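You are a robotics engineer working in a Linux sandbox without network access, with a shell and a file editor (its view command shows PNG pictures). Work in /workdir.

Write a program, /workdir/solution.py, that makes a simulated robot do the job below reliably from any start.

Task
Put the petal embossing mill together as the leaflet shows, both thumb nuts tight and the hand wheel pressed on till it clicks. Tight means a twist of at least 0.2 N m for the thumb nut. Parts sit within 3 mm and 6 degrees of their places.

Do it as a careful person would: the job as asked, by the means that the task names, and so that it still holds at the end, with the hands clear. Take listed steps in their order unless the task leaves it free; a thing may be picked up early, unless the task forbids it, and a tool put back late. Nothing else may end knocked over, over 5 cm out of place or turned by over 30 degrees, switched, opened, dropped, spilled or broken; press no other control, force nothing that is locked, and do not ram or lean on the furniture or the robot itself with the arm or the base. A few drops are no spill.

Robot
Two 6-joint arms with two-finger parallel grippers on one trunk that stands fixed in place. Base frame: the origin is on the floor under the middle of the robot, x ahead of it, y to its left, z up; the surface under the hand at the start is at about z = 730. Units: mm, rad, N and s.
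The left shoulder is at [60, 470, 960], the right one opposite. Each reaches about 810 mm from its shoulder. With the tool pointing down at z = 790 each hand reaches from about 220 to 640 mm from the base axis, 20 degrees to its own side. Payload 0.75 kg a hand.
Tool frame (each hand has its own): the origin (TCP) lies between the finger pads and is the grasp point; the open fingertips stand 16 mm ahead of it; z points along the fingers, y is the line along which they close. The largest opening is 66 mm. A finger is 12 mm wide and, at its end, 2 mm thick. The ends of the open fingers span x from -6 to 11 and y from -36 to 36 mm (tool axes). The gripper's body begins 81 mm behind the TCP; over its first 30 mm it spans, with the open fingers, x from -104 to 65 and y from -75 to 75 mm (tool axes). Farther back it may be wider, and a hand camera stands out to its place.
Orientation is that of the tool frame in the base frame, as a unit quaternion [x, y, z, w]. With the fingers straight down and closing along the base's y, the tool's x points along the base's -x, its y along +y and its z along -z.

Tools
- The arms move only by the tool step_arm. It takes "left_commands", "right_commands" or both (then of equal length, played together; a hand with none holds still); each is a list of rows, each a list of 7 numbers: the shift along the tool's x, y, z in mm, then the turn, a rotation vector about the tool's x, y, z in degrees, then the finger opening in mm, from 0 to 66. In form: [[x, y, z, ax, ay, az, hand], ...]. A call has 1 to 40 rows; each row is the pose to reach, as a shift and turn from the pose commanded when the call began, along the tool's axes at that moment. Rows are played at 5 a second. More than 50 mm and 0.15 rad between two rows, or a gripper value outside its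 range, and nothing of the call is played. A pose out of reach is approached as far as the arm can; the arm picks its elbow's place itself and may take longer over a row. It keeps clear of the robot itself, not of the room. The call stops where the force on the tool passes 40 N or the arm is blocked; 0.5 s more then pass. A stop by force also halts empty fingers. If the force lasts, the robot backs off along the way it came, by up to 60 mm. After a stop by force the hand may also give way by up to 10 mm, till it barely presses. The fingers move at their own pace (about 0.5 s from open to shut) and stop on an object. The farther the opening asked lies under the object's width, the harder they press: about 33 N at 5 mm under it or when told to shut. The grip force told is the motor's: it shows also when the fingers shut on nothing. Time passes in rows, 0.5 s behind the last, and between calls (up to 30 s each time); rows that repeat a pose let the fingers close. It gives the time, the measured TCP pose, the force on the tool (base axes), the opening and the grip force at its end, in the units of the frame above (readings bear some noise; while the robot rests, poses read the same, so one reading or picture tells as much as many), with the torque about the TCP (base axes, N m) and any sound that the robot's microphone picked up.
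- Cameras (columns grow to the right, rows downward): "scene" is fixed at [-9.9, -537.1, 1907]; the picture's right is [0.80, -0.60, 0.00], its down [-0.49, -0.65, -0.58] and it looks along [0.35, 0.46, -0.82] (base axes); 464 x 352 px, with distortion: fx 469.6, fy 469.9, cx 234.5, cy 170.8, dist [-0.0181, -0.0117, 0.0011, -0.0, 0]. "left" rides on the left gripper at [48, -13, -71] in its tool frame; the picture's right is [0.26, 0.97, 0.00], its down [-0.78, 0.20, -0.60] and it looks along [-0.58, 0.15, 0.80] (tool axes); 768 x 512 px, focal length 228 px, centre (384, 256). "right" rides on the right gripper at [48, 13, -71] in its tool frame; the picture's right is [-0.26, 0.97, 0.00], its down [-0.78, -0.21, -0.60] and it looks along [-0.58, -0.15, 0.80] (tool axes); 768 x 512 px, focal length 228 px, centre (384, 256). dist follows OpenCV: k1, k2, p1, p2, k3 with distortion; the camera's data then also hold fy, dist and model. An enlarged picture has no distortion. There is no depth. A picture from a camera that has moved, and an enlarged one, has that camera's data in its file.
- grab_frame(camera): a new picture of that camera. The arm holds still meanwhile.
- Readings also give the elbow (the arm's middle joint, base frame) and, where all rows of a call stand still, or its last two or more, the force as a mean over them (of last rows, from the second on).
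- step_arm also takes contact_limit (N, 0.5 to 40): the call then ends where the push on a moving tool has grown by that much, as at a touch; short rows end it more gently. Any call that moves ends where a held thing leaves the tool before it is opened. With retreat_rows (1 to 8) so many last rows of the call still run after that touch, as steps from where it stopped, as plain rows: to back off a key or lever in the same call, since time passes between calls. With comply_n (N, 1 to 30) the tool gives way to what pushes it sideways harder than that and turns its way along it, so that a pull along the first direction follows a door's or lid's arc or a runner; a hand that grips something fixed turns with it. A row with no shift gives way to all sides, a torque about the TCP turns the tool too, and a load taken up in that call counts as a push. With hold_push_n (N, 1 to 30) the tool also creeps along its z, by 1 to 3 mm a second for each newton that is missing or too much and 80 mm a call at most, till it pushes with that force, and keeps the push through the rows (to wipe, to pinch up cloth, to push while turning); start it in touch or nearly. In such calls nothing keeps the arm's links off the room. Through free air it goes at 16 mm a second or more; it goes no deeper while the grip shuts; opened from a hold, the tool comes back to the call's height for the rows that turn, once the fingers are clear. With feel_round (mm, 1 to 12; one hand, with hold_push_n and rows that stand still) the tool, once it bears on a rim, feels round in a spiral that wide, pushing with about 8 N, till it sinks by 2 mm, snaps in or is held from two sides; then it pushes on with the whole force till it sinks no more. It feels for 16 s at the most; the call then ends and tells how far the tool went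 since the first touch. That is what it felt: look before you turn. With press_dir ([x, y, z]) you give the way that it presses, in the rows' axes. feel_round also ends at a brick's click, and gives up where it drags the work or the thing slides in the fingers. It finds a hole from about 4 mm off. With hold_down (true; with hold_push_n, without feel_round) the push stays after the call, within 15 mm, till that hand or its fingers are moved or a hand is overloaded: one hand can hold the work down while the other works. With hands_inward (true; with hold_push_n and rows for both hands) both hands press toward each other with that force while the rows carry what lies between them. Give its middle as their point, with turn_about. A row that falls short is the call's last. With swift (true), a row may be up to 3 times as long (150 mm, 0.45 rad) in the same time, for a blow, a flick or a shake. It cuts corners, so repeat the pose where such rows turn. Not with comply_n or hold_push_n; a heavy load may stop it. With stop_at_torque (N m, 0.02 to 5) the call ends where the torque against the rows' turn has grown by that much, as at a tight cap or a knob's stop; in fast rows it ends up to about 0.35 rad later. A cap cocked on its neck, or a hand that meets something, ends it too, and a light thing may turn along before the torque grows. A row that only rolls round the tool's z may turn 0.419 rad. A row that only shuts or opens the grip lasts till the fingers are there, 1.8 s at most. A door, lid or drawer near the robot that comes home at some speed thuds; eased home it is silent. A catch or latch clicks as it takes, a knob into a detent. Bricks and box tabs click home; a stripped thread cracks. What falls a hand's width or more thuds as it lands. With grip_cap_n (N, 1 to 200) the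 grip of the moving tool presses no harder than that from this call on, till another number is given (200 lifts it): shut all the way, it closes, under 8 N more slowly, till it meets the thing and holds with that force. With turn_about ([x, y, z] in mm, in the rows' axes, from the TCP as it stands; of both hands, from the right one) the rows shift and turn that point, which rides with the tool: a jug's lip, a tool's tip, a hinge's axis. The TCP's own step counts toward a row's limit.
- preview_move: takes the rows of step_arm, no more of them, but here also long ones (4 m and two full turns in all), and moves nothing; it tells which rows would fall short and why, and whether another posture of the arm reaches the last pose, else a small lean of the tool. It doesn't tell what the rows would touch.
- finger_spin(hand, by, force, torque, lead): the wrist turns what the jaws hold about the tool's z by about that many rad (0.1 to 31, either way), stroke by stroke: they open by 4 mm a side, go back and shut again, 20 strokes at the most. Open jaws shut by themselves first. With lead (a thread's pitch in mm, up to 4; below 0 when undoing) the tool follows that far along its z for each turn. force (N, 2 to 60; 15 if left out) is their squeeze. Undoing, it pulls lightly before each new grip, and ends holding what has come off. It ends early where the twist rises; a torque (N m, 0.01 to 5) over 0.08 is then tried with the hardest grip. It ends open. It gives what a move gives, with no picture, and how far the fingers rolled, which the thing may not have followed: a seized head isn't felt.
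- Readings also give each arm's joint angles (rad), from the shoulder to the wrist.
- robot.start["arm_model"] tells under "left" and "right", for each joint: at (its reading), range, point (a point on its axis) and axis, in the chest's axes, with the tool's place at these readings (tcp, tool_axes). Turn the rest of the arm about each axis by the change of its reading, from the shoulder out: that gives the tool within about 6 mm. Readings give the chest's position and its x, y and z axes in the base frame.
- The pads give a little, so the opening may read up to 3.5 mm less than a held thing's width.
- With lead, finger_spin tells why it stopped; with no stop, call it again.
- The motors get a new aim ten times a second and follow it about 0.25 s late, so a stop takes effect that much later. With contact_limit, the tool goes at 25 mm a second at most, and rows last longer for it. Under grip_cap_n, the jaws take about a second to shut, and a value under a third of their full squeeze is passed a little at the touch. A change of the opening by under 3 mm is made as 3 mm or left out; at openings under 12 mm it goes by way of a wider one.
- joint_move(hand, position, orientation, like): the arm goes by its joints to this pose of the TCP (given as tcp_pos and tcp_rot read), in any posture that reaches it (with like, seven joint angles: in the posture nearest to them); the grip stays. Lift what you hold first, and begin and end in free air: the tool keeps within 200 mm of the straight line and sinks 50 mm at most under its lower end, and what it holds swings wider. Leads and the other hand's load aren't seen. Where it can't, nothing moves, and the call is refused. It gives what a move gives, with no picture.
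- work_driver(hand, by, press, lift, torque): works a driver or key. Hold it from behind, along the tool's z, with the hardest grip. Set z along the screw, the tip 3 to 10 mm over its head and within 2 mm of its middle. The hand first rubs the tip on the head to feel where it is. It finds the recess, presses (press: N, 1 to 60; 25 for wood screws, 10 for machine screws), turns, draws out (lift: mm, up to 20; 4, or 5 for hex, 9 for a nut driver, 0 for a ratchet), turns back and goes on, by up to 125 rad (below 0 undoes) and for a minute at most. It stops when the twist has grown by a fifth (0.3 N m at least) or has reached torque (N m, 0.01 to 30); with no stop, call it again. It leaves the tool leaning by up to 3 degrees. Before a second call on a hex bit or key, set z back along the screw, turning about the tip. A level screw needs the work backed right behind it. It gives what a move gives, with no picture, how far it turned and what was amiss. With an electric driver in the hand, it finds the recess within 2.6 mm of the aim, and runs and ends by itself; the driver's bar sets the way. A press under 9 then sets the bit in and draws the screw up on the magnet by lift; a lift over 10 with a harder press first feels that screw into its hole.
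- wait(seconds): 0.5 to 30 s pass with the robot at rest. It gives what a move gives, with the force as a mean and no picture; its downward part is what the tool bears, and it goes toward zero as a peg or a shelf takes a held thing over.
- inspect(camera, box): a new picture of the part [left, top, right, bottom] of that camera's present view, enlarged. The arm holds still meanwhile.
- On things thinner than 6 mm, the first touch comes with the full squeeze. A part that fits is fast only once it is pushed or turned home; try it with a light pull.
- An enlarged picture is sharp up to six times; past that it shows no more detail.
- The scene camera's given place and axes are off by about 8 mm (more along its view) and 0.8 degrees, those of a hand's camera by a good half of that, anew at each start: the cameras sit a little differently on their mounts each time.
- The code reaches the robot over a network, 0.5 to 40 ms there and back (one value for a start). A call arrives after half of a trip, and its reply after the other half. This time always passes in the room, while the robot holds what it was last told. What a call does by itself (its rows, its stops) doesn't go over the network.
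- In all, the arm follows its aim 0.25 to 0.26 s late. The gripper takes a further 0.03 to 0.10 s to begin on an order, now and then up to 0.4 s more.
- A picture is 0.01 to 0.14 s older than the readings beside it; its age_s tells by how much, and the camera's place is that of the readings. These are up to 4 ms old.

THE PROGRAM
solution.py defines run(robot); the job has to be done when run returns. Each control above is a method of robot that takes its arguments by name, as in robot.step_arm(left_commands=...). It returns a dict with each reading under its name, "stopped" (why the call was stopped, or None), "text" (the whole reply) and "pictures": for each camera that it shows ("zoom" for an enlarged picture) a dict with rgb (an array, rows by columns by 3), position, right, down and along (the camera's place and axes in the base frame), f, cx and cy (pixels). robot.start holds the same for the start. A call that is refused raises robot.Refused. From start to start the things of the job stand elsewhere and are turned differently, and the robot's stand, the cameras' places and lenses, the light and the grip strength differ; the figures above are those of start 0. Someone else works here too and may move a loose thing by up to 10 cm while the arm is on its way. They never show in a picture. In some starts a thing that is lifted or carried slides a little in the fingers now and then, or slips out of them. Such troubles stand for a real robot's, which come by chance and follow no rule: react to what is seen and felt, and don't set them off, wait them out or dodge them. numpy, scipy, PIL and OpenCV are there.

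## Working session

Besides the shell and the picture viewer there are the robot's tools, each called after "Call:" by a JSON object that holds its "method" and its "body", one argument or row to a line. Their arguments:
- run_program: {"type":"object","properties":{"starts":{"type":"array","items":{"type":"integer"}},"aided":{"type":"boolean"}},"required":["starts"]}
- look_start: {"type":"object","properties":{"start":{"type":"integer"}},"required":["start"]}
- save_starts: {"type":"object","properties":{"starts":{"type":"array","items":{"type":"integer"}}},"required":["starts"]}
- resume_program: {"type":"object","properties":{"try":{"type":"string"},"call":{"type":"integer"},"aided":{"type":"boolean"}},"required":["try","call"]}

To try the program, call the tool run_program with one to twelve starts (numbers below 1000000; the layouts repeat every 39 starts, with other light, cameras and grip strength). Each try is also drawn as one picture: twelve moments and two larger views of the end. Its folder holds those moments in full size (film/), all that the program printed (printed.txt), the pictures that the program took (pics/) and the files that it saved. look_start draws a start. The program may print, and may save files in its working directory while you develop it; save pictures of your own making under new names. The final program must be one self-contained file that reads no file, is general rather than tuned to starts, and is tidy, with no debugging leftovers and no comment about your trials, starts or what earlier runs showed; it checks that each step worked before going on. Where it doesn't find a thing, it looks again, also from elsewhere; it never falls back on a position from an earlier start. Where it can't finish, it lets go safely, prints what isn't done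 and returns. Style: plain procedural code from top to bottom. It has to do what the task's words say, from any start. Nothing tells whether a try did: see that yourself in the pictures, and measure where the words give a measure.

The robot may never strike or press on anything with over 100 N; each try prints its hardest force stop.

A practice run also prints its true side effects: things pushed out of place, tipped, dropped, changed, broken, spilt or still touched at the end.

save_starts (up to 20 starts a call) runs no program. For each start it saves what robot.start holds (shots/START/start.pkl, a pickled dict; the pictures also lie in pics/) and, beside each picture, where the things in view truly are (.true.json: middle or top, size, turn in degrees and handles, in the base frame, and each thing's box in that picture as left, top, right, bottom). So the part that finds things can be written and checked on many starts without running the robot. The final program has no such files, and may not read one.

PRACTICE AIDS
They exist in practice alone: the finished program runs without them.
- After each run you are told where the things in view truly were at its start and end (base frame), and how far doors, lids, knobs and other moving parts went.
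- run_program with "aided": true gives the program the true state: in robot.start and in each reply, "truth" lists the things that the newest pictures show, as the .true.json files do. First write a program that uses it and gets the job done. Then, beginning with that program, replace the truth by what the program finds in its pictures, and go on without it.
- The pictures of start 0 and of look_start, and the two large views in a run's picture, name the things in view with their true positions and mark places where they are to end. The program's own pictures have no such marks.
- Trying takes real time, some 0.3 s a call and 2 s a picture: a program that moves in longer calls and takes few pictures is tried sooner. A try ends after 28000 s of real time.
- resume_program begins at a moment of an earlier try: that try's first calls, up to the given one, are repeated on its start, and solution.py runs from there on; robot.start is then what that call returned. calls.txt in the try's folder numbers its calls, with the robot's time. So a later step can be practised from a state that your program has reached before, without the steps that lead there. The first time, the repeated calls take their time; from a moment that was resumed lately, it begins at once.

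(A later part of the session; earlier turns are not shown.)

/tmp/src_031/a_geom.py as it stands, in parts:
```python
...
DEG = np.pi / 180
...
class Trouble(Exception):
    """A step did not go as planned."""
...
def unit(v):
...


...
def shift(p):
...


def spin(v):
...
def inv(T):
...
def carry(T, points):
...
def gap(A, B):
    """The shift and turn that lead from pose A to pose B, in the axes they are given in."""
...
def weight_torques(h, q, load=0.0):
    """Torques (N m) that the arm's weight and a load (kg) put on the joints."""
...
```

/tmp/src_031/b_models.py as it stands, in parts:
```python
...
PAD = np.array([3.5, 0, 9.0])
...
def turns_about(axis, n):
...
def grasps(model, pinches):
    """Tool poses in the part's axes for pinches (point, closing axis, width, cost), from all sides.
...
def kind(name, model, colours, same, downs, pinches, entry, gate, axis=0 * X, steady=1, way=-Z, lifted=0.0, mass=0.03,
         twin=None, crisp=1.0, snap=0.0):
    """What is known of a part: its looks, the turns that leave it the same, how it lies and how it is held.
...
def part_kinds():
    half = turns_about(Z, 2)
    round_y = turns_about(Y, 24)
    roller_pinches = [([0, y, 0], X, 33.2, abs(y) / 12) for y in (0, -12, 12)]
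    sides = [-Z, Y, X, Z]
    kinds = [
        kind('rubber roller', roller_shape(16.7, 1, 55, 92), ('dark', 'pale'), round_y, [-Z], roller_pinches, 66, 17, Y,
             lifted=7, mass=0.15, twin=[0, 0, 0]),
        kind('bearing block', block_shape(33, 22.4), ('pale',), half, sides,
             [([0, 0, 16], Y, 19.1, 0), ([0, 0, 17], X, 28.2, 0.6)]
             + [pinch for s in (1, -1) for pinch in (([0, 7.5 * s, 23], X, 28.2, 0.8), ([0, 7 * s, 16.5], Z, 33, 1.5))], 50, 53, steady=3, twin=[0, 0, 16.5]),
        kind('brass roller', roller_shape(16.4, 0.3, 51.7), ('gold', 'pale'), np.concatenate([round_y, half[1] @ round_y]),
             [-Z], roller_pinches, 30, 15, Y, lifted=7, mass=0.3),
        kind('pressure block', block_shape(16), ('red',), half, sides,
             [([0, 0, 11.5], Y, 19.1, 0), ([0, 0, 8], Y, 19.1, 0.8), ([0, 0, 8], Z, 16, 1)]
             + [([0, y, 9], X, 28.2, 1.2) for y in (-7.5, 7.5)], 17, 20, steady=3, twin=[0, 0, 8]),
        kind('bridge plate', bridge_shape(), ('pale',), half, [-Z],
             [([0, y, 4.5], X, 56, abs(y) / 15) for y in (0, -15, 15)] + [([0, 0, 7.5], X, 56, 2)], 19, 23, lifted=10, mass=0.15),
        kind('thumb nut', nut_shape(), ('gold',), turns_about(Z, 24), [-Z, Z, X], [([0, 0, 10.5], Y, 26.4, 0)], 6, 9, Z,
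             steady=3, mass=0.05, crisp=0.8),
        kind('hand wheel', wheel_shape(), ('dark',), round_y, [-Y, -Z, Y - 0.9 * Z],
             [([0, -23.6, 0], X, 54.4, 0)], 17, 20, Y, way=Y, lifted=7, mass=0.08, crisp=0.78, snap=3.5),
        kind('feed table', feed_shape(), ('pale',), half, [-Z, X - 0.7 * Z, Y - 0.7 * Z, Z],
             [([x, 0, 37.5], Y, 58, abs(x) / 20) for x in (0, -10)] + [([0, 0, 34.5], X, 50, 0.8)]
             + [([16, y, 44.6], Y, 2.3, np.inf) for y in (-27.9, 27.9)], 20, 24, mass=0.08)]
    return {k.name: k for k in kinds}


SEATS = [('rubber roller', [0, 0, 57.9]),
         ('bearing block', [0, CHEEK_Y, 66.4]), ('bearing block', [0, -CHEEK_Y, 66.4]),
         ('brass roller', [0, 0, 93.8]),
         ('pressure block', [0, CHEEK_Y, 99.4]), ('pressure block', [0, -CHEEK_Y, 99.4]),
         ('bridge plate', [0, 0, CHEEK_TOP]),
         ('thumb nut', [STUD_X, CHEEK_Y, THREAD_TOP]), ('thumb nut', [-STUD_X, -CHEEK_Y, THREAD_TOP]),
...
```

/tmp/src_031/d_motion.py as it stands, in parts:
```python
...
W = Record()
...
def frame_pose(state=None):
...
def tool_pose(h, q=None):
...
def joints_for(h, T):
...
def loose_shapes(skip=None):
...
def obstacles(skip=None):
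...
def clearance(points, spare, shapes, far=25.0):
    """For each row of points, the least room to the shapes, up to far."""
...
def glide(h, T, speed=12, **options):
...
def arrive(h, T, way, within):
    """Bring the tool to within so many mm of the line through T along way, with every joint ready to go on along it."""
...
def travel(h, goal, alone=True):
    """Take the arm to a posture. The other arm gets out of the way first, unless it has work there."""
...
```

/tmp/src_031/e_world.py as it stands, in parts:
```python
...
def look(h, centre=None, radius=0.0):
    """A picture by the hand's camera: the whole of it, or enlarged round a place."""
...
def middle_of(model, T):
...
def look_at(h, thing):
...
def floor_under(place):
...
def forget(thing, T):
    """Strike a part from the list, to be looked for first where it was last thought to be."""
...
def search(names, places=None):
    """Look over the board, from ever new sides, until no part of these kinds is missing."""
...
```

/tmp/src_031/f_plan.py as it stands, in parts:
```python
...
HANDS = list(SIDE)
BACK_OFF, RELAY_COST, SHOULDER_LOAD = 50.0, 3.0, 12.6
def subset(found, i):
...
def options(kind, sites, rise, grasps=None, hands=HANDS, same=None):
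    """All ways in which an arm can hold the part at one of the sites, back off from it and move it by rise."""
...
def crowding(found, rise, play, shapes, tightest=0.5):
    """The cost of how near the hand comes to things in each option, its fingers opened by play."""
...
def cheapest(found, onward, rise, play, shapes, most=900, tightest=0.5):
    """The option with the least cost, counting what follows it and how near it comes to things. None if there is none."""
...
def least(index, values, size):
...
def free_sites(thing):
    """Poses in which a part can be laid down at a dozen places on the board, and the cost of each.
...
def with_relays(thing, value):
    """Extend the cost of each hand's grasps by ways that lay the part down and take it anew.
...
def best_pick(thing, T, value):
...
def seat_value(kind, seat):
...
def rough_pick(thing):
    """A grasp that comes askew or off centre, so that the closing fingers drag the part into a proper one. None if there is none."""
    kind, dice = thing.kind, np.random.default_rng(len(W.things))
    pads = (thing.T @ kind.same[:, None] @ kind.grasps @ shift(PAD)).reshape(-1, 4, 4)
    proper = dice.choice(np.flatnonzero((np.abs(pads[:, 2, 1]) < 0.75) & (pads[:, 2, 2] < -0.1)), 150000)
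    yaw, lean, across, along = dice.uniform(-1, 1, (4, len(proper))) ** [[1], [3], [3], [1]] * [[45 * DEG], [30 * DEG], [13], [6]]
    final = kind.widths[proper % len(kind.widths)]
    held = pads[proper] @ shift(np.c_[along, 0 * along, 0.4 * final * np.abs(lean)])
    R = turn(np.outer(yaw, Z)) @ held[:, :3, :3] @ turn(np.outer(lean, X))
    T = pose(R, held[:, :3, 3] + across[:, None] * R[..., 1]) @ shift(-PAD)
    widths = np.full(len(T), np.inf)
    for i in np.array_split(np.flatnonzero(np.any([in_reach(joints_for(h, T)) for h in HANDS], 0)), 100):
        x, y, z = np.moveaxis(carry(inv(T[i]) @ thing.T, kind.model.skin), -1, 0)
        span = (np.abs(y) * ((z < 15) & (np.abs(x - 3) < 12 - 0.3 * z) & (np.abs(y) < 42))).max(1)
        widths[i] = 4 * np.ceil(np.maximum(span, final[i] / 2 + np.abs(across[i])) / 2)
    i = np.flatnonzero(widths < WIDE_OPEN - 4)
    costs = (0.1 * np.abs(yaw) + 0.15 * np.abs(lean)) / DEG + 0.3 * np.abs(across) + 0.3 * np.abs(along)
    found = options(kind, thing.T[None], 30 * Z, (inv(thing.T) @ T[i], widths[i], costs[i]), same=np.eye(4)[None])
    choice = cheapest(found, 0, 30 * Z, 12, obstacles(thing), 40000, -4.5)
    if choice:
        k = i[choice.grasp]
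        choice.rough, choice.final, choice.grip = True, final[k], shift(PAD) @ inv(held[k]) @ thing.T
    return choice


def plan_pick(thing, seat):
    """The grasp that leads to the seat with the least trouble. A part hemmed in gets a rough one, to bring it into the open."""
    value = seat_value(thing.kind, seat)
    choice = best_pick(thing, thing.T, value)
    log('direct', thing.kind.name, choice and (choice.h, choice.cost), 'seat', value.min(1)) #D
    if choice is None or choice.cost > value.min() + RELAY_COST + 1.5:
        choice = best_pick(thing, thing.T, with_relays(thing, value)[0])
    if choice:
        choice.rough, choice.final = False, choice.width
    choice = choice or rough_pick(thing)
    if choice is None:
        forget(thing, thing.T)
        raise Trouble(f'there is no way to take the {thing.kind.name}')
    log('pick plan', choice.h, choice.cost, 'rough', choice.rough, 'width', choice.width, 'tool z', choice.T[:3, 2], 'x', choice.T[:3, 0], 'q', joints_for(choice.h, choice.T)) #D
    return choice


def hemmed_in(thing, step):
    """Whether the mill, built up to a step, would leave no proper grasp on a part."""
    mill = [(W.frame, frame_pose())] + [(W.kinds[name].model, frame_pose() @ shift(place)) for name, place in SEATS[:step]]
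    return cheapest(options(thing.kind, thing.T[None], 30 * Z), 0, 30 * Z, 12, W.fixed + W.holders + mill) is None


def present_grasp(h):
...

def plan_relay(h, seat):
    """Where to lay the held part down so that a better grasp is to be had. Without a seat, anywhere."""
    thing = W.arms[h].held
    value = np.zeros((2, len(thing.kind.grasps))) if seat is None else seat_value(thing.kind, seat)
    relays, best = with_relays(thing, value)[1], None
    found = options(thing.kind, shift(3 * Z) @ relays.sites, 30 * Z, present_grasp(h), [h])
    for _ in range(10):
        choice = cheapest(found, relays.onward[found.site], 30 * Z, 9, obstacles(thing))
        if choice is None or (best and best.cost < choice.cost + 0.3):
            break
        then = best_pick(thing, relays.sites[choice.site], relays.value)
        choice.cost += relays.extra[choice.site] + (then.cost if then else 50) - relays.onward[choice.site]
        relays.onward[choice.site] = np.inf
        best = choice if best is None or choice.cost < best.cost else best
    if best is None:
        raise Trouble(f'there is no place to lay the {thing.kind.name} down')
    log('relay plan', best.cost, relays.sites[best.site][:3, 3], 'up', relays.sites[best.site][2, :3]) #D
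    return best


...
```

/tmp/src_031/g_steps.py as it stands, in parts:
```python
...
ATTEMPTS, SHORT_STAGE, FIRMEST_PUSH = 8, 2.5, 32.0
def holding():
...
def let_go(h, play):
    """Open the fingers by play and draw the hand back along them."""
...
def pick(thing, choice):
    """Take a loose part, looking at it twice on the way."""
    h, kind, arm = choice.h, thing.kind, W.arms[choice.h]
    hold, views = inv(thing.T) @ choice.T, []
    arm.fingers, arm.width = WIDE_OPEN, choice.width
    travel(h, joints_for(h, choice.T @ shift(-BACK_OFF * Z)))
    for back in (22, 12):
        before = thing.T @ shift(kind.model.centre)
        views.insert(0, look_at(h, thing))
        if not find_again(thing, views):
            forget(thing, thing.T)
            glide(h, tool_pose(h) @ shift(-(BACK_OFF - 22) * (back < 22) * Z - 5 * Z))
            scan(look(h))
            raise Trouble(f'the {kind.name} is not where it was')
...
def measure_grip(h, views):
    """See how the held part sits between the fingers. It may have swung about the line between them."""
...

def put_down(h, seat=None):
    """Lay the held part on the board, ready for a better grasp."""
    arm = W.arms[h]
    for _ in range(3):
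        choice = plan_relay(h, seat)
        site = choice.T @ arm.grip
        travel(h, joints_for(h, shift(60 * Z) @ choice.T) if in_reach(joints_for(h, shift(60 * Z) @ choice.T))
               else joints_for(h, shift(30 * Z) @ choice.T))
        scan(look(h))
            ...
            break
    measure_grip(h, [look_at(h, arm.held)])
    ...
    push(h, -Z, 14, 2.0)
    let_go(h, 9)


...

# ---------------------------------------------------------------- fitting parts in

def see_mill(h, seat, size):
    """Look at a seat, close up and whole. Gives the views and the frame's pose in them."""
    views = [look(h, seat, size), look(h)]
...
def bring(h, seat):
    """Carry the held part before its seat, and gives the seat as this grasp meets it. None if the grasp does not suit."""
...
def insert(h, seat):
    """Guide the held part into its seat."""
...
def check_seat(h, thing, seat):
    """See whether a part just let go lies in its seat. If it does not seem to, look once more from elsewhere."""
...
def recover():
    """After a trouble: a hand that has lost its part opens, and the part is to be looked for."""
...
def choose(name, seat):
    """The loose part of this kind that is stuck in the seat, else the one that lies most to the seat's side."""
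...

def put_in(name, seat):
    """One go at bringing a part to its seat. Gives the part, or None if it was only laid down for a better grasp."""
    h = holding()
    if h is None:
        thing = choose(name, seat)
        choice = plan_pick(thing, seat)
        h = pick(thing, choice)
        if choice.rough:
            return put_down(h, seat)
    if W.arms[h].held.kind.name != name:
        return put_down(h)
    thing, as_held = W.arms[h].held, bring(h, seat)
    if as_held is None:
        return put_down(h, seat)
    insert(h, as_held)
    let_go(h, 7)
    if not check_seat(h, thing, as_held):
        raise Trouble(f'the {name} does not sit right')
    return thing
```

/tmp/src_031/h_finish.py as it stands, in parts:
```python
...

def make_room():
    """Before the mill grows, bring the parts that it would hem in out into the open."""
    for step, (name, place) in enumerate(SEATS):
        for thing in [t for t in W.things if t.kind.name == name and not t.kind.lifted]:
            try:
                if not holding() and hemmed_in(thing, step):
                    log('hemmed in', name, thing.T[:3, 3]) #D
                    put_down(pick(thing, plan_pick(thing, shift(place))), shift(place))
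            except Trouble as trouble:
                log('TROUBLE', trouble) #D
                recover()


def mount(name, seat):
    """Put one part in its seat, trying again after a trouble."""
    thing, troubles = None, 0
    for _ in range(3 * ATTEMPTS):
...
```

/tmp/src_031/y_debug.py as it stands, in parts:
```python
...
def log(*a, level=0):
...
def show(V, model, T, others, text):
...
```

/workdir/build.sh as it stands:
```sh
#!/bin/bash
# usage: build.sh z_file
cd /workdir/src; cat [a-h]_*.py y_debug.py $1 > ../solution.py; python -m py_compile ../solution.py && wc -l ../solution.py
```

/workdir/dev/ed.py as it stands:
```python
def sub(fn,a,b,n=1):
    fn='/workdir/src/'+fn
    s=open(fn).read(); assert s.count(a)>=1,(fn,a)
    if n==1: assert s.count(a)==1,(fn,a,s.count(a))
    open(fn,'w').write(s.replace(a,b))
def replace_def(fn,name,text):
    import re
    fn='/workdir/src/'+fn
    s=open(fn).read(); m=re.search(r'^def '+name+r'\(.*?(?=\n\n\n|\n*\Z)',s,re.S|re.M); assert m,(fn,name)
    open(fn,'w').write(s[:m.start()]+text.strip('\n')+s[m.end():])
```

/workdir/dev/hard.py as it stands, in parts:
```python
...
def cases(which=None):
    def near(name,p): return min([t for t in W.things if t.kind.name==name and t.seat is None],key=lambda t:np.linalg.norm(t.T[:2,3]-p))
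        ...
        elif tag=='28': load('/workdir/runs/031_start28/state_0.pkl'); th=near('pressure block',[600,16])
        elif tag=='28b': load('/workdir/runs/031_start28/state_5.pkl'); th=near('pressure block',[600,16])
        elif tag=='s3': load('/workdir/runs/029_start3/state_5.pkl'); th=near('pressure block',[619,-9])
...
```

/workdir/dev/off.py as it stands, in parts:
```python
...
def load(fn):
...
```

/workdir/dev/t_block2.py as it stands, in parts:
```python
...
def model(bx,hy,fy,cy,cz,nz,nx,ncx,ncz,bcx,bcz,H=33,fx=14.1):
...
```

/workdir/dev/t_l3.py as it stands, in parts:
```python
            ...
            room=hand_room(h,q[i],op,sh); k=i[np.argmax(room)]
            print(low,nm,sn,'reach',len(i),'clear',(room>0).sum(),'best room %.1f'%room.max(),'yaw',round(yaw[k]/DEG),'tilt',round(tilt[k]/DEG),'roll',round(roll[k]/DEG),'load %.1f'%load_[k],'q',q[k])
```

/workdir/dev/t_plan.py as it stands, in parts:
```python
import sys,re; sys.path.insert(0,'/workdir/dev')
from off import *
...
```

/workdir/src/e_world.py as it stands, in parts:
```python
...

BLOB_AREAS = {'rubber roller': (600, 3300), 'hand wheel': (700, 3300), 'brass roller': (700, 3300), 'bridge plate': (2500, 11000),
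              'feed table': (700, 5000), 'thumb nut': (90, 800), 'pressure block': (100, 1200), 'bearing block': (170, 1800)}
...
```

```bash
cd /workdir; cat > /tmp/e1.py <<'E'
import sys; sys.path.insert(0,'/workdir/dev')
from ed import *
replace_def('f_plan.py','plan_pick','''
def plan_pick(thing, value):
    """The proper grasp that leads on with the least trouble, value being the cost from each grasp on. None if there is none."""
    choice = best_pick(thing, thing.T, value)
    log('direct', thing.kind.name, choice and (choice.h, choice.cost), 'seat', value.min(1)) #D
    if choice is None or choice.cost > value.min() + RELAY_COST + 1.5:
        choice = best_pick(thing, thing.T, with_relays(thing, value)[0])
    if choice:
        choice.rough, choice.final = False, choice.width
    return choice
''')
replace_def('f_plan.py','hemmed_in','''
def late_pick(thing, T, others):
    """The best proper grasp on a part at T once the mill is built up to the last of its kind. None if that hems it in."""
    step = max(k for k, (name, _) in enumerate(SEATS) if name == thing.kind.name)
    mill = [(W.frame, frame_pose())] + [(W.kinds[name].model, frame_pose() @ shift(place)) for name, place in SEATS[:step]]
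    return cheapest(options(thing.kind, T[None], 30 * Z), 0, 30 * Z, 12, W.fixed + W.holders + mill + others)


def blades(plate, height):
    """Poses in which the plate stands on its end at the origin, to push a thing of some height along y. Also their costs."""
    lean, face, aside = [g.ravel() for g in np.meshgrid(np.arange(-30, 31, 7.5) * DEG, [0, np.pi], [0, -12, 12])]
    T = spin(np.outer(lean + np.pi / 2, X)) @ spin(np.outer(face, Y))
    _, y, z = np.moveaxis(carry(T, plate.skin), -1, 0)
    front = np.where(z < z.min(1)[:, None] + height, y, -np.inf).max(1)
    return shift(np.c_[aside, -front, -z.min(1)]) @ T, 3 * lean ** 2 + 0.04 * np.abs(aside)


def shoves(thing, plate):
    """Ways to shove a part into the open with the plate: its poses behind the part, the cost of each, and the shift."""
    skin, shapes, ways = carry(thing.T, thing.kind.model.skin), obstacles(thing), []
    foot = np.r_[skin[:, :2].mean(0), floor_under(skin.mean(0)) + 7]
    poses, costs = blades(plate, np.ptp(skin[:, 2]))
    for heading in turns_about(Z, 18):
        way, room, ends = heading[:3, 1], 25.0, []
        sites = shift(foot + (((skin - foot) @ way).min() - 9) * way) @ heading @ poses
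        for length in range(0, 170, 14):
            room = np.minimum(room, clearance(carry(shift(length * way) @ sites, plate.skin), 0, shapes))
            if room.max() < 4 or clearance((skin + max(length, 8) * way + 6 * Z)[None], 0, shapes)[0] < 2:
                break
            then = length > 40 and late_pick(thing, shift(length * way) @ thing.T, loose_shapes(thing))
            if then:
                ends.append(Record(sites=sites[room >= 4], costs=costs[room >= 4] + then.cost + length / 80, offset=(length + 9) * way))
        ways += sorted(ends, key=lambda end: end.costs.min())[:1]
    return ways


def shove_options(kind, way, grasps, hands=HANDS):
    """The ways to hold the plate through a shove that leave room for the hand."""
    found = options(kind, way.sites, way.offset, grasps, hands)
    found.cost += way.costs[found.site] + crowding(found, way.offset, 0, obstacles(), 4)
    return subset(found, np.isfinite(found.cost))


def shove_value(kind, ways):
    """The cost of the best shove for each hand's grasps on the plate, of those that can be had from above."""
    value = np.full((2, len(kind.grasps)), np.inf)
    for way in ways:
        found = shove_options(kind, way, (kind.grasps, kind.widths, np.where(kind.grasps[:, 2, 2] < -0.65, kind.costs, np.inf)))
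        value = np.minimum(value, least((found.hand, found.grasp), found.cost, value.shape))
    return value
''')
sub('f_plan.py','def plan_relay(h, seat):','def plan_relay(h, value):')
sub('f_plan.py','Without a seat, anywhere.','Without a value, anywhere.')
sub('f_plan.py',"if seat is None else seat_value(thing.kind, seat)","if value is None else value")
sub('f_plan.py',"40000, -4.5)","40000, -10)")
sub('g_steps.py','def put_down(h, seat=None):','def put_down(h, value=None):')
sub('g_steps.py','plan_relay(h, seat)','plan_relay(h, value)')
sub('g_steps.py',"    hold, views = inv(thing.T) @ choice.T, []\n","    hold, views = inv(thing.T) @ choice.T, []\n    log('pick plan', choice.h, choice.cost, 'rough', choice.rough, 'width', choice.width, 'tool z', choice.T[:3, 2], 'x', choice.T[:3, 0], 'q', joints_for(choice.h, choice.T)) #D\n")
sub('g_steps.py','''

# ---------------------------------------------------------------- fitting parts in
''','''

def shove(h, thing, ways):
    """Shove a part into the open with the plate in the hand. Gives whether the grasp on the plate allowed it."""
    arm, plate, best = W.arms[h], W.arms[h].held, None
    for way in ways:
        found = shove_options(plate.kind, way, present_grasp(h), [h])
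        if len(found.cost) and (best is None or found.cost.min() < best.cost):
            best = subset(found, np.argmin(found.cost))
            best.offset = way.offset
    if best is None:
        return False
    log('shove', best.cost, best.offset, 'tool z', best.T[:3, 2], 'plate', (best.T @ arm.grip)[:3, 1], 'q', joints_for(h, best.T)) #D
    site = best.T @ arm.grip
    travel(h, joints_for(h, shift(35 * Z) @ best.T))
    measure_grip(h, [look_at(h, plate)])
    arrive(h, site @ inv(arm.grip), -Z, 2.5)
    forget(thing, shift(best.offset) @ thing.T)
    glide(h, shift(best.offset) @ site @ inv(arm.grip), 6)
    log(' shoved', gap(tool_pose(h), shift(best.offset) @ site @ inv(arm.grip))[:3]); show(look(h), plate.kind.model, tool_pose(h) @ arm.grip, [], 'shoved') #D
    glide(h, shift(35 * Z - 8 * unit(best.offset)) @ tool_pose(h), 7)
    return True


def rake(thing):
    """Fetch a part that the fingers cannot get at with the bridge plate, if that is still loose. Gives whether it was tried."""
    plate = next((t for t in W.things if t.kind.name == 'bridge plate' and t.seat is None and t is not thing), None)
    ways = plate and shoves(thing, plate.kind.model)
    value = shove_value(plate.kind, ways) if ways else np.inf
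    if not np.isfinite(value).any():
        return False
    for _ in range(3):
        h = take(plate, value)
        if h and shove(h, thing, ways):
            put_down(h)
            search([thing.kind.name], [W.lost_at])
            break
        if h:
            put_down(h, value)
    return True


def take(thing, value):
    """Take a part in a grasp that leads on. Gives the hand, or None if the part was hemmed in and has only been fetched out."""
    choice = plan_pick(thing, value)
    if choice:
        return pick(thing, choice)
    choice = rough_pick(thing)
    log('rough', choice and choice.cost) #D
    if (choice is None or choice.cost > 5) and rake(thing):
        return None
    if choice is None:
        forget(thing, thing.T)
        raise Trouble(f'there is no way to take the {thing.kind.name}')
    return put_down(pick(thing, choice), value)


# ---------------------------------------------------------------- fitting parts in
''')
replace_def('g_steps.py','put_in','''
def put_in(name, seat):
    """One go at bringing a part to its seat. Gives the part, or None if it was only laid down for a better grasp."""
    value = seat_value(W.kinds[name], seat)
    h = holding() or take(choose(name, seat), value)
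    if h is None:
        return None
    if W.arms[h].held.kind.name != name:
        return put_down(h)
    thing, as_held = W.arms[h].held, bring(h, seat)
    if as_held is None:
        return put_down(h, value)
    insert(h, as_held)
    let_go(h, 7)
    if not check_seat(h, thing, as_held):
        raise Trouble(f'the {name} does not sit right')
    return thing
''')
replace_def('h_finish.py','make_room','''
def make_room():
    """Before the mill grows, bring the parts that it would hem in out into the open, the easiest first."""
    hemmed_in = [t for t in W.things if not t.kind.lifted and late_pick(t, t.T, []) is None]
    for thing in sorted(hemmed_in, key=lambda t: (rough_pick(t) or Record(cost=np.inf)).cost):
        log('hemmed in', thing.kind.name, thing.T[:3, 3]) #D
        try:
            if not holding() and any(t is thing for t in W.things):
                value = seat_value(thing.kind, shift(dict(SEATS)[thing.kind.name]))
                h = take(thing, value)
                if h:
                    put_down(h, value)
        except Trouble as trouble:
            log('TROUBLE', trouble) #D
            recover()
''')
E
python3 /tmp/e1.py && ./build.sh z_test2.py; cat > dev/t_rake.py <<'E'
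from hard import *
for tag,th in cases(sys.argv[1:]):
    plate=next((t for t in W.things if t.kind.name=='bridge plate' and t.seat is None),None)
    if plate is None: print(tag,'no plate'); continue
    t0=time.time(); ways=shoves(th,plate.kind.model); t1=time.time()
    print(tag,th.kind.name,'ways',[(w.offset[:2].round().tolist(),round(w.costs.min(),1)) for w in ways],'%.0fs'%(t1-t0))
    if not ways: continue
    value=shove_value(plate.kind,ways); t2=time.time()
    print('   value',value.min(1),np.isfinite(value).sum(1),'%.0fs'%(t2-t1))
    if not np.isfinite(value).any(): continue
    for _ in range(3):
        c=plan_pick(plate,value)
        if c is None: print('   no pick'); break
        arm=W.arms[c.h]; arm.held,arm.grip,arm.width=plate,inv(c.T)@plate.T,c.width
        fs=[(shove_options(plate.kind,w,present_grasp(c.h),[c.h]),w) for w in ways]; fs=[(f.cost.min(),subset(f,np.argmin(f.cost)),w) for f,w in fs if len(f.cost)]
        print('   pick',c.h,'%.1f'%c.cost,len(fs))
        if fs:
            cost,b,w=min(fs,key=lambda x:x[0]); q=joints_for(c.h,b.T)
            print('   shove %.1f'%cost,w.offset,'tool z',b.T[:3,2],'plate',(b.T@arm.grip)[:3,1],'q',q,'load %.1f'%weight_torques(c.h,q,0.15)[1],'%.0fs'%(time.time()-t2),flush=True); arm.held=None; break
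        r=plan_relay(c.h,value); plate.T=shift(-3*Z)@r.T@arm.grip; arm.held=None
E
cd dev; time python3 t_rake.py 23 28 28b s3 40 63 103 163
```

```text
2125 ../solution.py
23 thumb nut ways [([0.0, 93.0], np.float64(2.2)), ([-22.0, 61.0], np.float64(1.8)), ([-51.0, 61.0], np.float64(1.9)), ([-68.0, 40.0], np.float64(2.2)), ([37.0, 101.0], np.float64(3.3))] 4s
   value [4.37  inf] [36  0] 0s
   pick left 5.3 1
   shove 4.4 [-50.78  60.52   0.  ] tool z [ 0.62 -0.74 -0.26] plate [ 0.25 -0.29 -0.92] q [ 0.43  1.07  1.13  2.18  0.52 -2.33] load 11.7 0s
28 pressure block ways [([0.0, 163.0], np.float64(3.2)), ([-0.0, -149.0], np.float64(4.3)), ([61.0, -166.0], np.float64(6.4))] 1s
   value [inf inf] [0 0] 0s
28b pressure block ways [([0.0, 163.0], np.float64(3.2)), ([-0.0, -149.0], np.float64(5.1)), ([61.0, -166.0], np.float64(6.4))] 1s
   value [inf inf] [0 0] 0s
s3 pressure block ways [([0.0, 163.0], np.float64(4.3)), ([-51.0, 140.0], np.float64(4.5)), ([-114.0, -136.0], np.float64(3.0)), ([-41.0, -114.0], np.float64(2.2)), ([-0.0, -107.0], np.float64(2.3)), ([46.0, -127.0], np.float64(2.7))] 2s
   value [ inf 5.78] [ 0 12] 0s
   pick left 13.6 0
   pick left 15.1 0
   pick left 15.1 0
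40 pressure block ways [([-117.0, -67.0], np.float64(2.4)), ([-69.0, -82.0], np.float64(2.1)), ([-32.0, -87.0], np.float64(2.4)), ([-0.0, -107.0], np.float64(2.9))] 1s
   value [ inf 6.16] [0 8] 0s
   no pick
63 pressure block ways [([-56.0, 153.0], np.float64(5.1)), ([-141.0, -81.0], np.float64(3.3)), ([-87.0, -103.0], np.float64(2.2)), ([-37.0, -101.0], np.float64(2.2)), ([-0.0, -121.0], np.float64(2.6)), ([51.0, -140.0], np.float64(4.9))] 2s
   value [ inf 5.07] [ 0 20] 0s
   pick left 13.6 0
   pick left 15.1 0
   pick left 15.1 0
103 pressure block ways [([0.0, 177.0], np.float64(4.8)), ([-61.0, 166.0], np.float64(4.8)), ([-117.0, -67.0], np.float64(2.9)), ([-87.0, -103.0], np.float64(2.1)), ([-32.0, -87.0], np.float64(2.0)), ([-0.0, -79.0], np.float64(2.4)), ([22.0, -61.0], np.float64(3.4))] 2s
   value [inf 5.4] [ 0 32] 0s
   pick left 13.1 0
   pick left 14.6 0
   pick left 14.6 0
163 pressure block ways [([0.0, 177.0], np.float64(3.6)), ([-56.0, 153.0], np.float64(4.7)), ([-105.0, -125.0], np.float64(2.9)), ([-46.0, -127.0], np.float64(2.4)), ([-0.0, -149.0], np.float64(2.6)), ([56.0, -153.0], np.float64(3.7))] 2s
   value [ inf 6.14] [ 0 12] 0s
   pick left 13.9 0
   pick left 15.4 0
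   pick left 15.4 0
real	0m38.148s
user	1m6.940s
sys	0m2.468s
```

```bash
cd /workdir; python3 - <<'E'
import sys; sys.path.insert(0,'/workdir/dev')
from ed import *
sub('b_models.py',"[([0, y, 4.5], X, 56, abs(y) / 15) for y in (0, -15, 15)]","[([0, y, 4.5], X, 56, abs(y) / 15) for y in (0, -15, 15, -36, 36)]")
E
./build.sh z_test2.py; cat > dev/t_rake2.py <<'E'
from hard import *
for tag,th in cases(sys.argv[1:]):
    plate=next((t for t in W.things if t.kind.name=='bridge plate' and t.seat is None),None); k=plate.kind
    print(tag,[(t.kind.name[:5],(middle_of(t.kind.model,t.T)-frame_pose()[:3,3]).round().tolist()) for t in W.things if t.seat is None])
    ways=shoves(th,k.model)
    pk=options(k,plate.T[None],30*Z); ang=np.arccos(-k.grasps[:,2,2])/DEG
    print(' pickable angles',[sorted(set(ang[pk.grasp[pk.hand==h]].round())) for h in (0,1)])
    sites,extra=free_sites(plate); pk=options(k,sites[:-1],30*Z)
    print(' flat angles',[sorted(set(ang[pk.grasp[pk.hand==h]].round())) for h in (0,1)])
    for w in ways:
        f=options(k,w.sites,w.offset,(k.grasps,k.widths,np.where(k.grasps[:,2,2]<-0.65,k.costs,np.inf)))
        c=crowding(f,w.offset,0,obstacles(),4); ok=np.isfinite(c)
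        print('  ',w.offset[:2].round(),len(w.sites),len(f.cost),ok.sum(),sorted({(int(h),int(round(a)),int(round(k.grasps[g][1,3]+9*k.grasps[g][1,2]+3.5*k.grasps[g][1,0]))) for h,a,g in zip(f.hand[ok],ang[f.grasp[ok]],f.grasp[ok])}))
E
cd dev; python3 t_rake2.py 28 s3 40 2>&1 | sed 's/np.float64//g'
```

```text
2125 ../solution.py
28 [('rubbe', [-119.0, 288.0, 19.0]), ('beari', [-221.0, 268.0, 0.0]), ('thumb', [78.0, 138.0, 10.0]), ('press', [86.0, -62.0, 8.0]), ('brass', [-121.0, -290.0, 26.0]), ('thumb', [-13.0, -255.0, 9.0]), ('bridg', [60.0, 269.0, 16.0]), ('press', [125.0, 270.0, 8.0]), ('hand ', [39.0, -336.0, 34.0]), ('beari', [-172.0, -281.0, 17.0]), ('feed ', [16.0, -163.0, 21.0])]
 pickable angles [[(0.0), (8.0), (15.0), (22.0), (23.0), (30.0), (37.0), (38.0), (45.0), (52.0)], []]
 flat angles [[(0.0), (8.0), (15.0), (22.0), (30.0), (37.0), (38.0)], [(0.0), (8.0), (15.0), (22.0), (30.0), (37.0), (38.0)]]
   [  0. 163.] 36 0 0 []
   [  -0. -149.] 36 0 0 []
   [  61. -166.] 18 0 0 []
s3 [('thumb', [-43.0, 116.0, 9.0]), ('bridg', [63.0, 271.0, 14.0]), ('feed ', [-33.0, -284.0, 20.0]), ('thumb', [-25.0, -191.0, 9.0]), ('hand ', [40.0, -336.0, 38.0]), ('press', [110.0, -36.0, 8.0])]
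 pickable angles [[(0.0), (8.0), (15.0), (22.0), (23.0), (30.0), (37.0), (38.0), (45.0), (52.0)], []]
 flat angles [[(0.0), (8.0), (15.0), (22.0), (30.0), (37.0), (38.0)], [(0.0), (8.0), (15.0), (22.0), (30.0), (37.0), (38.0)]]
   [  0. 163.] 54 0 0 []
   [-51. 140.] 8 28 0 []
   [-114. -136.] 18 2 0 []
   [ -41. -114.] 54 302 96 [(1, 22, -36), (1, 22, 36), (1, 23, -36), (1, 23, 36), (1, 30, -36), (1, 30, -15), (1, 30, 15), (1, 30, 36), (1, 37, -36), (1, 37, -15), (1, 37, 0), (1, 38, -36), (1, 38, 0), (1, 38, 15), (1, 38, 36), (1, 45, -36), (1, 45, -15), (1, 45, 0), (1, 45, 15), (1, 45, 36)]
   [  -0. -107.] 54 0 0 []
   [  46. -127.] 54 0 0 []
40 [('hand ', [39.0, -333.0, 38.0]), ('bridg', [59.0, 271.0, 15.0]), ('press', [117.0, -72.0, 8.0]), ('feed ', [-166.0, 13.0, 22.0]), ('thumb', [-39.0, 277.0, 8.0]), ('thumb', [-189.0, -306.0, 8.0])]
 pickable angles [[(0.0), (8.0), (15.0), (22.0), (23.0), (30.0), (37.0), (38.0), (45.0), (52.0)], []]
 flat angles [[(0.0), (8.0), (15.0), (22.0), (30.0), (37.0), (38.0)], [(0.0), (8.0), (15.0), (22.0), (30.0), (37.0), (38.0)]]
   [-117.  -67.] 22 4 0 []
   [-69. -82.] 54 138 56 [(1, 22, -36), (1, 22, 36), (1, 23, -36), (1, 23, 36), (1, 30, -36), (1, 30, -15), (1, 30, 15), (1, 30, 36), (1, 37, -36), (1, 37, -15), (1, 38, -36), (1, 38, 15), (1, 38, 36), (1, 45, -36), (1, 45, -15), (1, 45, 0), (1, 45, 15), (1, 45, 36)]
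   [-32. -87.] 54 2 2 [(1, 45, -36), (1, 45, 36)]
   [  -0. -107.] 54 0 0 []
```

```bash
cd /workdir; python3 - <<'E'
import sys; sys.path.insert(0,'/workdir/dev')
from ed import *
sub('b_models.py',"[([0, y, 4.5], X, 56, abs(y) / 15) for y in (0, -15, 15, -36, 36)]","[([0, y, 4.5], X, 56, (y / 17) ** 2) for y in (0, -15, 15, -34, 34)]")
replace_def('f_plan.py','blades','''
def blades(plate, height):
    """Poses in which the plate stands on its end at the origin, to push a thing of some height along y. Also their costs."""
    grid = np.meshgrid(np.arange(-30, 31, 7.5) * DEG, [0, np.pi], [0, -12, 12], np.array([0, -18, 18]) * DEG)
    lean, face, aside, skew = [g.ravel() for g in grid]
    T = spin(np.outer(lean + np.pi / 2, X)) @ spin(np.outer(face, Y))
    _, y, z = np.moveaxis(carry(T, plate.skin), -1, 0)
    front = np.where(z < z.min(1)[:, None] + height, y, -np.inf).max(1)
    return spin(np.outer(skew, Z)) @ shift(np.c_[aside, -front, -z.min(1)]) @ T, 3 * lean ** 2 + 0.04 * np.abs(aside) + 3 * np.abs(skew)
''')
replace_def('g_steps.py','take','''
def clear_round(thing):
    """Lay the nearest neighbour of a part elsewhere. Gives whether there was one to be had."""
    neighbours = [t for t in W.things if t.seat is None and t is not thing and np.linalg.norm(gap(t.T, thing.T)[:3]) < 150]
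    for other in sorted(neighbours, key=lambda t: np.linalg.norm(gap(t.T, thing.T)[:3])):
        choice = plan_pick(other, np.zeros((2, len(other.kind.grasps))))
        if choice:
            put_down(pick(other, choice))
            return True
    return False


def take(thing, value):
    """Take a part in a grasp that leads on. Gives the hand, or None if the part was hemmed in and only room was made."""
    choice = plan_pick(thing, value)
    if choice:
        return pick(thing, choice)
    choice = rough_pick(thing)
    log('rough', choice and choice.cost) #D
    if (choice is None or choice.cost > 5) and (rake(thing) or clear_round(thing)):
        return None
    if choice is None:
        forget(thing, thing.T)
        raise Trouble(f'there is no way to take the {thing.kind.name}')
    return put_down(pick(thing, choice), value)
''')
replace_def('h_finish.py','make_room','''
def make_room():
    """Before the mill grows, bring the parts that it would hem in out into the open, the easiest first."""
    for _ in range(ATTEMPTS):
        hemmed_in = [t for t in W.things if not t.kind.lifted and late_pick(t, t.T, []) is None]
        if holding() or not hemmed_in:
            break
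        thing = min(hemmed_in, key=lambda t: (rough_pick(t) or Record(cost=np.inf)).cost)
        log('hemmed in', thing.kind.name, thing.T[:3, 3]) #D
        value = seat_value(thing.kind, shift(dict(SEATS)[thing.kind.name]))
        try:
            h = take(thing, value)
            if h:
                put_down(h, value)
        except Trouble as trouble:
            log('TROUBLE', trouble) #D
            recover()
''')
E
./build.sh z_test2.py; cd dev; sed -i 's/w.offset\[:2\].round().tolist(),round(w.costs.min(),1))/w.offset[:2].round().tolist(),float(round(w.costs.min(),1)))/' t_rake.py; python3 - <<'E'
s=open('hard.py').read()
s=s.replace("        elif tag=='28b'","        elif tag=='28c': load('/workdir/runs/031_start28/state_0.pkl'); th=near('pressure block',[600,16]); W.things=[t for t in W.things if t.kind.name!='feed table']\n        elif tag=='28b'")
open('hard.py','w').write(s)
E
time python3 t_rake.py 23 28 28c s3 40 63 103 163
```

```text
2139 ../solution.py
23 thumb nut ways [([0.0, 93.0], 2.2), ([-22.0, 61.0], 1.8), ([-51.0, 61.0], 1.9), ([-68.0, 40.0], 2.2), ([37.0, 101.0], 3.3)] 5s
   value [4.26  inf] [66  0] 2s
   pick left 5.3 4
   shove 4.4 [-50.78  60.52   0.  ] tool z [ 0.62 -0.74 -0.26] plate [ 0.25 -0.29 -0.92] q [ 0.43  1.07  1.13  2.18  0.52 -2.33] load 11.7 0s
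28 pressure block ways [([0.0, 163.0], 3.2), ([-0.0, -149.0], 4.3), ([61.0, -166.0], 6.4)] 2s
   value [ inf 9.41] [ 0 18] 0s
   no pick
28c pressure block ways [([0.0, 163.0], 3.2), ([-87.0, -103.0], 3.0), ([-37.0, -101.0], 4.2), ([-0.0, -149.0], 4.3), ([51.0, -140.0], 5.4)] 3s
   value [ inf 8.17] [ 0 26] 1s
   no pick
s3 pressure block ways [([0.0, 163.0], 4.3), ([-51.0, 140.0], 4.5), ([-114.0, -136.0], 3.0), ([-41.0, -114.0], 2.2), ([-0.0, -107.0], 2.3), ([46.0, -127.0], 2.7)] 4s
   value [12.21  5.67] [ 4 30] 1s
   pick left 13.6 0
   pick left 15.1 0
   pick left 15.1 0
40 pressure block ways [([-117.0, -67.0], 2.4), ([-69.0, -82.0], 2.1), ([-32.0, -87.0], 2.4), ([-0.0, -107.0], 2.9)] 2s
   value [ inf 6.05] [ 0 28] 0s
   pick left 16.6 0
   pick right 16.9 0
   pick right 16.8 0
63 pressure block ways [([-56.0, 153.0], 5.1), ([-141.0, -81.0], 3.3), ([-87.0, -103.0], 2.2), ([-37.0, -101.0], 2.2), ([-0.0, -121.0], 2.6), ([51.0, -140.0], 4.9)] 3s
   value [ inf 4.96] [ 0 50] 1s
   pick left 13.6 0
   pick left 15.1 0
   pick left 15.1 0
103 pressure block ways [([0.0, 177.0], 4.8), ([-61.0, 166.0], 4.8), ([-117.0, -67.0], 2.9), ([-87.0, -103.0], 2.1), ([-32.0, -87.0], 2.0), ([-0.0, -79.0], 2.4), ([22.0, -61.0], 3.4)] 3s
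   value [ inf 5.29] [ 0 66] 2s
   pick left 13.1 0
   pick left 14.6 0
   pick left 14.6 0
163 pressure block ways [([0.0, 177.0], 3.6), ([-56.0, 153.0], 4.7), ([-105.0, -125.0], 2.9), ([-46.0, -127.0], 2.4), ([-0.0, -149.0], 2.6), ([56.0, -153.0], 3.7)] 3s
   value [10.58  6.03] [ 4 32] 1s
   pick left 13.3 1
   shove 8.6 [  0. 177.   0.] tool z [ 0.27 -0.82 -0.5 ] plate [ 0.08 -0.25 -0.97] q [0.55 1.13 0.71 1.07 0.7  1.79] load 12.4 0s
real	0m59.024s
user	1m47.210s
sys	0m3.407s
```

```bash
cd /workdir/dev; cat > t_rake3.py <<'E'
from hard import *
for tag,th in cases(sys.argv[1:]):
    plate=next((t for t in W.things if t.kind.name=='bridge plate' and t.seat is None),None); k=plate.kind
    ways=shoves(th,k.model); value=shove_value(k,ways); ang=np.arccos(-k.grasps[:,2,2])/DEG
    pad=(k.grasps@shift(PAD))[:,:3,3]
    print(tag,[(int(h),int(round(ang[g])),pad[g].round(1).tolist(),round(k.grasps[g][1,2],2).item(),round(k.grasps[g][2,0],2).item(),round(value[h,g],1).item()) for h,g in zip(*np.nonzero(np.isfinite(value))) if pad[g][1]>=0 and k.grasps[g][0,1]>0])
    sites,extra=free_sites(plate); print(' sites',len(sites),np.unique(sites[:,:2,3].round(),axis=0).tolist())
    f=options(k,sites,30*Z); tot=f.cost+value[f.hand,f.grasp]; ok=np.isfinite(tot); f=subset(f,ok); c=crowding(f,30*Z,12,obstacles(plate))
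    print(' opts',ok.sum(),np.isfinite(c).sum(),sorted({(int(round(a)),round(x,1).item()) for a,x in zip(ang[f.grasp],c)})[:30])
E
python3 t_rake3.py 28 s3
```

```text
28 [(1, 45, [0.0, 34.0, 4.5], -0.71, -0.71, 12.4), (1, 38, [0.0, 34.0, 4.5], -0.61, -0.61, 12.3)]
 sites 62 [[351.0, -82.0], [351.0, -2.0], [351.0, 38.0], [351.0, 78.0], [351.0, 118.0], [351.0, 158.0], [351.0, 238.0], [381.0, -42.0], [466.0, 238.0], [466.0, 278.0], [466.0, 358.0], [466.0, 398.0], [576.0, 347.0]]
 opts 0 0 []
s3 [(0, 45, [0.0, 34.0, 4.5], -0.71, -0.71, 12.2), (1, 45, [0.0, 0.0, 4.5], 0.71, 0.71, 6.1), (1, 45, [0.0, 15.0, 4.5], -0.71, -0.71, 8.2), (1, 45, [0.0, 34.0, 4.5], -0.71, -0.71, 7.2), (1, 38, [0.0, 34.0, 4.5], -0.61, -0.61, 7.8), (1, 30, [0.0, 34.0, 4.5], -0.5, -0.5, 7.7), (1, 23, [0.0, 34.0, 4.5], -0.38, -0.38, 8.6), (1, 37, [0.0, 0.0, 7.5], 0.61, 0.61, 6.9), (1, 45, [0.0, 0.0, 7.5], 0.71, 0.71, 6.8)]
 sites 73 [[342.0, -132.0], [343.0, -92.0], [344.0, -12.0], [344.0, 28.0], [345.0, 108.0], [345.0, 148.0], [345.0, 188.0], [407.0, -133.0], [461.0, 267.0], [462.0, 387.0], [572.0, 297.0], [590.0, 146.0], [590.0, 186.0]]
 opts 92 4 [(37, inf), (38, inf), (45, 0.0), (45, 0.2)]
```

```bash
cd /workdir; python3 - <<'E'
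import sys; sys.path.insert(0,'/workdir/dev')
from ed import *
sub('b_models.py',"""[([0, y, 4.5], X, 56, (y / 17) ** 2) for y in (0, -15, 15, -34, 34)] + [([0, 0, 7.5], X, 56, 2)], 19, 23, lifted=10, mass=0.15),""",
"""[([0, y, z], X, 56, (y / 18) ** 2 + (z - 4.5) / 1.5) for y in (0, -15, 15, -32, 32) for z in (4.5, 7.5)],
             19, 23, lifted=10, mass=0.15),""")
E
./build.sh z_test2.py; cd dev; time python3 t_rake.py 23 28 28c s3 40 63 103 163
```

```text
2140 ../solution.py
23 thumb nut ways [([0.0, 93.0], 2.2), ([-22.0, 61.0], 1.8), ([-51.0, 61.0], 1.9), ([-68.0, 40.0], 2.2), ([37.0, 101.0], 3.3)] 5s
   value [4.22  inf] [108   0] 4s
   pick left 5.3 4
   shove 4.4 [-50.78  60.52   0.  ] tool z [ 0.62 -0.74 -0.26] plate [ 0.25 -0.29 -0.92] q [ 0.43  1.07  1.13  2.18  0.52 -2.33] load 11.7 0s
28 pressure block ways [([0.0, 163.0], 3.2), ([-0.0, -149.0], 4.3), ([61.0, -166.0], 6.4)] 3s
   value [ inf 9.37] [ 0 28] 1s
   pick left 17.4 0
   pick left 19.0 0
   pick left 19.0 0
28c pressure block ways [([0.0, 163.0], 3.2), ([-87.0, -103.0], 3.0), ([-37.0, -101.0], 4.2), ([-0.0, -149.0], 4.3), ([51.0, -140.0], 5.4)] 3s
   value [ inf 8.13] [ 0 48] 1s
   pick left 16.1 0
   pick left 17.6 0
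   pick left 17.6 0
s3 pressure block ways [([0.0, 163.0], 4.3), ([-51.0, 140.0], 4.5), ([-114.0, -136.0], 3.0), ([-41.0, -114.0], 2.2), ([-0.0, -107.0], 2.3), ([46.0, -127.0], 2.7)] 4s
   value [11.89  5.63] [ 8 52] 3s
   pick left 13.6 0
   pick left 15.1 0
   pick left 15.1 0
40 pressure block ways [([-117.0, -67.0], 2.4), ([-69.0, -82.0], 2.1), ([-32.0, -87.0], 2.4), ([-0.0, -107.0], 2.9)] 2s
   value [inf  6.] [ 0 52] 1s
   pick left 15.3 0
   pick right 15.6 0
   pick right 15.5 0
63 pressure block ways [([-56.0, 153.0], 5.1), ([-141.0, -81.0], 3.3), ([-87.0, -103.0], 2.2), ([-37.0, -101.0], 2.2), ([-0.0, -121.0], 2.6), ([51.0, -140.0], 4.9)] 3s
   value [ inf 4.92] [ 0 90] 2s
   pick left 13.4 0
   pick left 14.9 0
   pick left 14.9 0
103 pressure block ways [([0.0, 177.0], 4.8), ([-61.0, 166.0], 4.8), ([-117.0, -67.0], 2.9), ([-87.0, -103.0], 2.1), ([-32.0, -87.0], 2.0), ([-0.0, -79.0], 2.4), ([22.0, -61.0], 3.4)] 3s
   value [ inf 5.25] [  0 108] 3s
   pick left 13.1 0
   pick left 14.6 0
   pick left 14.6 0
163 pressure block ways [([0.0, 177.0], 3.6), ([-56.0, 153.0], 4.7), ([-105.0, -125.0], 2.9), ([-46.0, -127.0], 2.4), ([-0.0, -149.0], 2.6), ([56.0, -153.0], 3.7)] 3s
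   value [10.57  5.99] [ 8 54] 2s
   pick left 12.8 1
   shove 9.0 [  0. 177.   0.] tool z [ 0.27 -0.82 -0.5 ] plate [ 0.08 -0.25 -0.97] q [ 0.55  1.14  0.67  1.04  0.71 -1.32] load 12.4 0s
real	1m26.494s
user	2m31.834s
sys	0m4.451s
```

```bash
cd /workdir/dev; cat > t_rake3.py <<'E'
from hard import *
for tag,th in cases(sys.argv[1:]):
    plate=next((t for t in W.things if t.kind.name=='bridge plate' and t.seat is None),None); k=plate.kind
    ways=shoves(th,k.model); value=shove_value(k,ways); ang=np.arccos(-k.grasps[:,2,2])/DEG
    pad=(k.grasps@shift(PAD))[:,:3,3]
    print(tag,[(int(h),int(round(ang[g])),pad[g][1:].round(1).tolist(),round(k.grasps[g][2,0],2).item(),round(value[h,g],1).item()) for h,g in zip(*np.nonzero(np.isfinite(value))) if pad[g][1]>=0 and k.grasps[g][0,1]>0])
    c=plan_pick(plate,value); arm=W.arms[c.h]; arm.held,arm.grip,arm.width=plate,inv(c.T)@plate.T,c.width
    sites,extra=free_sites(plate); print(' sites',len(sites),np.unique(sites[:,:2,3].round(),axis=0).tolist())
    f=options(k,sites,30*Z); tot=f.cost+value[f.hand,f.grasp]; ok=np.isfinite(tot); f=subset(f,ok); tot=tot[ok]; cr=crowding(f,30*Z,12,obstacles(plate))
    for a,z,y in sorted({(int(round(ang[g])),pad[g][2].round(1).item(),abs(pad[g][1].round()).item()) for g in f.grasp}):
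        m=(np.round(ang[f.grasp])==a)&(np.abs(pad[f.grasp,2]-z)<.1)&(np.abs(np.abs(pad[f.grasp,1])-y)<.6)
        print('  ang',a,'z',z,'y',y,'n',m.sum(),'free',np.isfinite(cr[m]).sum(),'best %.1f'%tot[m].min(),'checked %.1f'%(tot+cr)[m].min(), sites[f.site[m][np.argmin((tot+cr)[m])]][:3,3].round())
    r=plan_relay(c.h,value); print(' relay',r.cost,(r.T@arm.grip)[:3,3],(r.T@arm.grip)[:3,1]); arm.held=None
E
python3 t_rake3.py s3
```

```text
s3 [(0, 45, [32.0, 4.5], -0.71, 11.9), (0, 45, [32.0, 7.5], -0.71, 12.5), (1, 45, [0.0, 4.5], 0.71, 6.1), (1, 37, [0.0, 7.5], 0.61, 6.9), (1, 45, [0.0, 7.5], 0.71, 6.8), (1, 45, [15.0, 4.5], -0.71, 8.2), (1, 45, [15.0, 7.5], -0.71, 8.4), (1, 45, [32.0, 4.5], -0.71, 6.8), (1, 38, [32.0, 4.5], -0.61, 7.5), (1, 30, [32.0, 4.5], -0.5, 7.3), (1, 45, [32.0, 7.5], -0.71, 7.6), (1, 38, [32.0, 7.5], -0.61, 8.5), (1, 30, [32.0, 7.5], -0.5, 8.3)]
 sites 145 [[342.0, -132.0], [343.0, -92.0], [344.0, -12.0], [344.0, 28.0], [345.0, 108.0], [345.0, 148.0], [345.0, 188.0], [407.0, -133.0], [461.0, 267.0], [462.0, 387.0], [572.0, 297.0], [590.0, 146.0], [590.0, 186.0]]
  ang 22 z 7.5 y 15.0 n 192 free 0 best 9.0 checked inf [344. -12. 739.]
  ang 22 z 7.5 y 32.0 n 192 free 0 best 10.9 checked inf [344. -12. 739.]
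  ang 30 z 7.5 y 15.0 n 184 free 0 best 8.3 checked inf [344. -12. 739.]
  ang 30 z 7.5 y 32.0 n 160 free 0 best 10.4 checked inf [344. -12. 739.]
  ang 37 z 7.5 y 0.0 n 88 free 0 best 8.3 checked inf [344. -12. 739.]
  ang 37 z 7.5 y 15.0 n 92 free 0 best 8.4 checked inf [344. -12. 739.]
  ang 37 z 7.5 y 32.0 n 92 free 0 best 10.4 checked inf [344. -12. 739.]
  ang 38 z 7.5 y 0.0 n 88 free 0 best 8.3 checked inf [344. -12. 739.]
  ang 38 z 7.5 y 15.0 n 92 free 0 best 8.4 checked inf [344. -12. 739.]
  ang 38 z 7.5 y 32.0 n 92 free 0 best 10.4 checked inf [344. -12. 739.]
  ang 45 z 4.5 y 32.0 n 4 free 4 best 14.2 checked 14.3 [572. 297. 749.]
  ang 45 z 7.5 y 32.0 n 4 free 4 best 15.8 checked 15.8 [572. 297. 749.]
 relay 18.577518204559844 [343.91  27.94 741.83] [0. 1. 0.]
```

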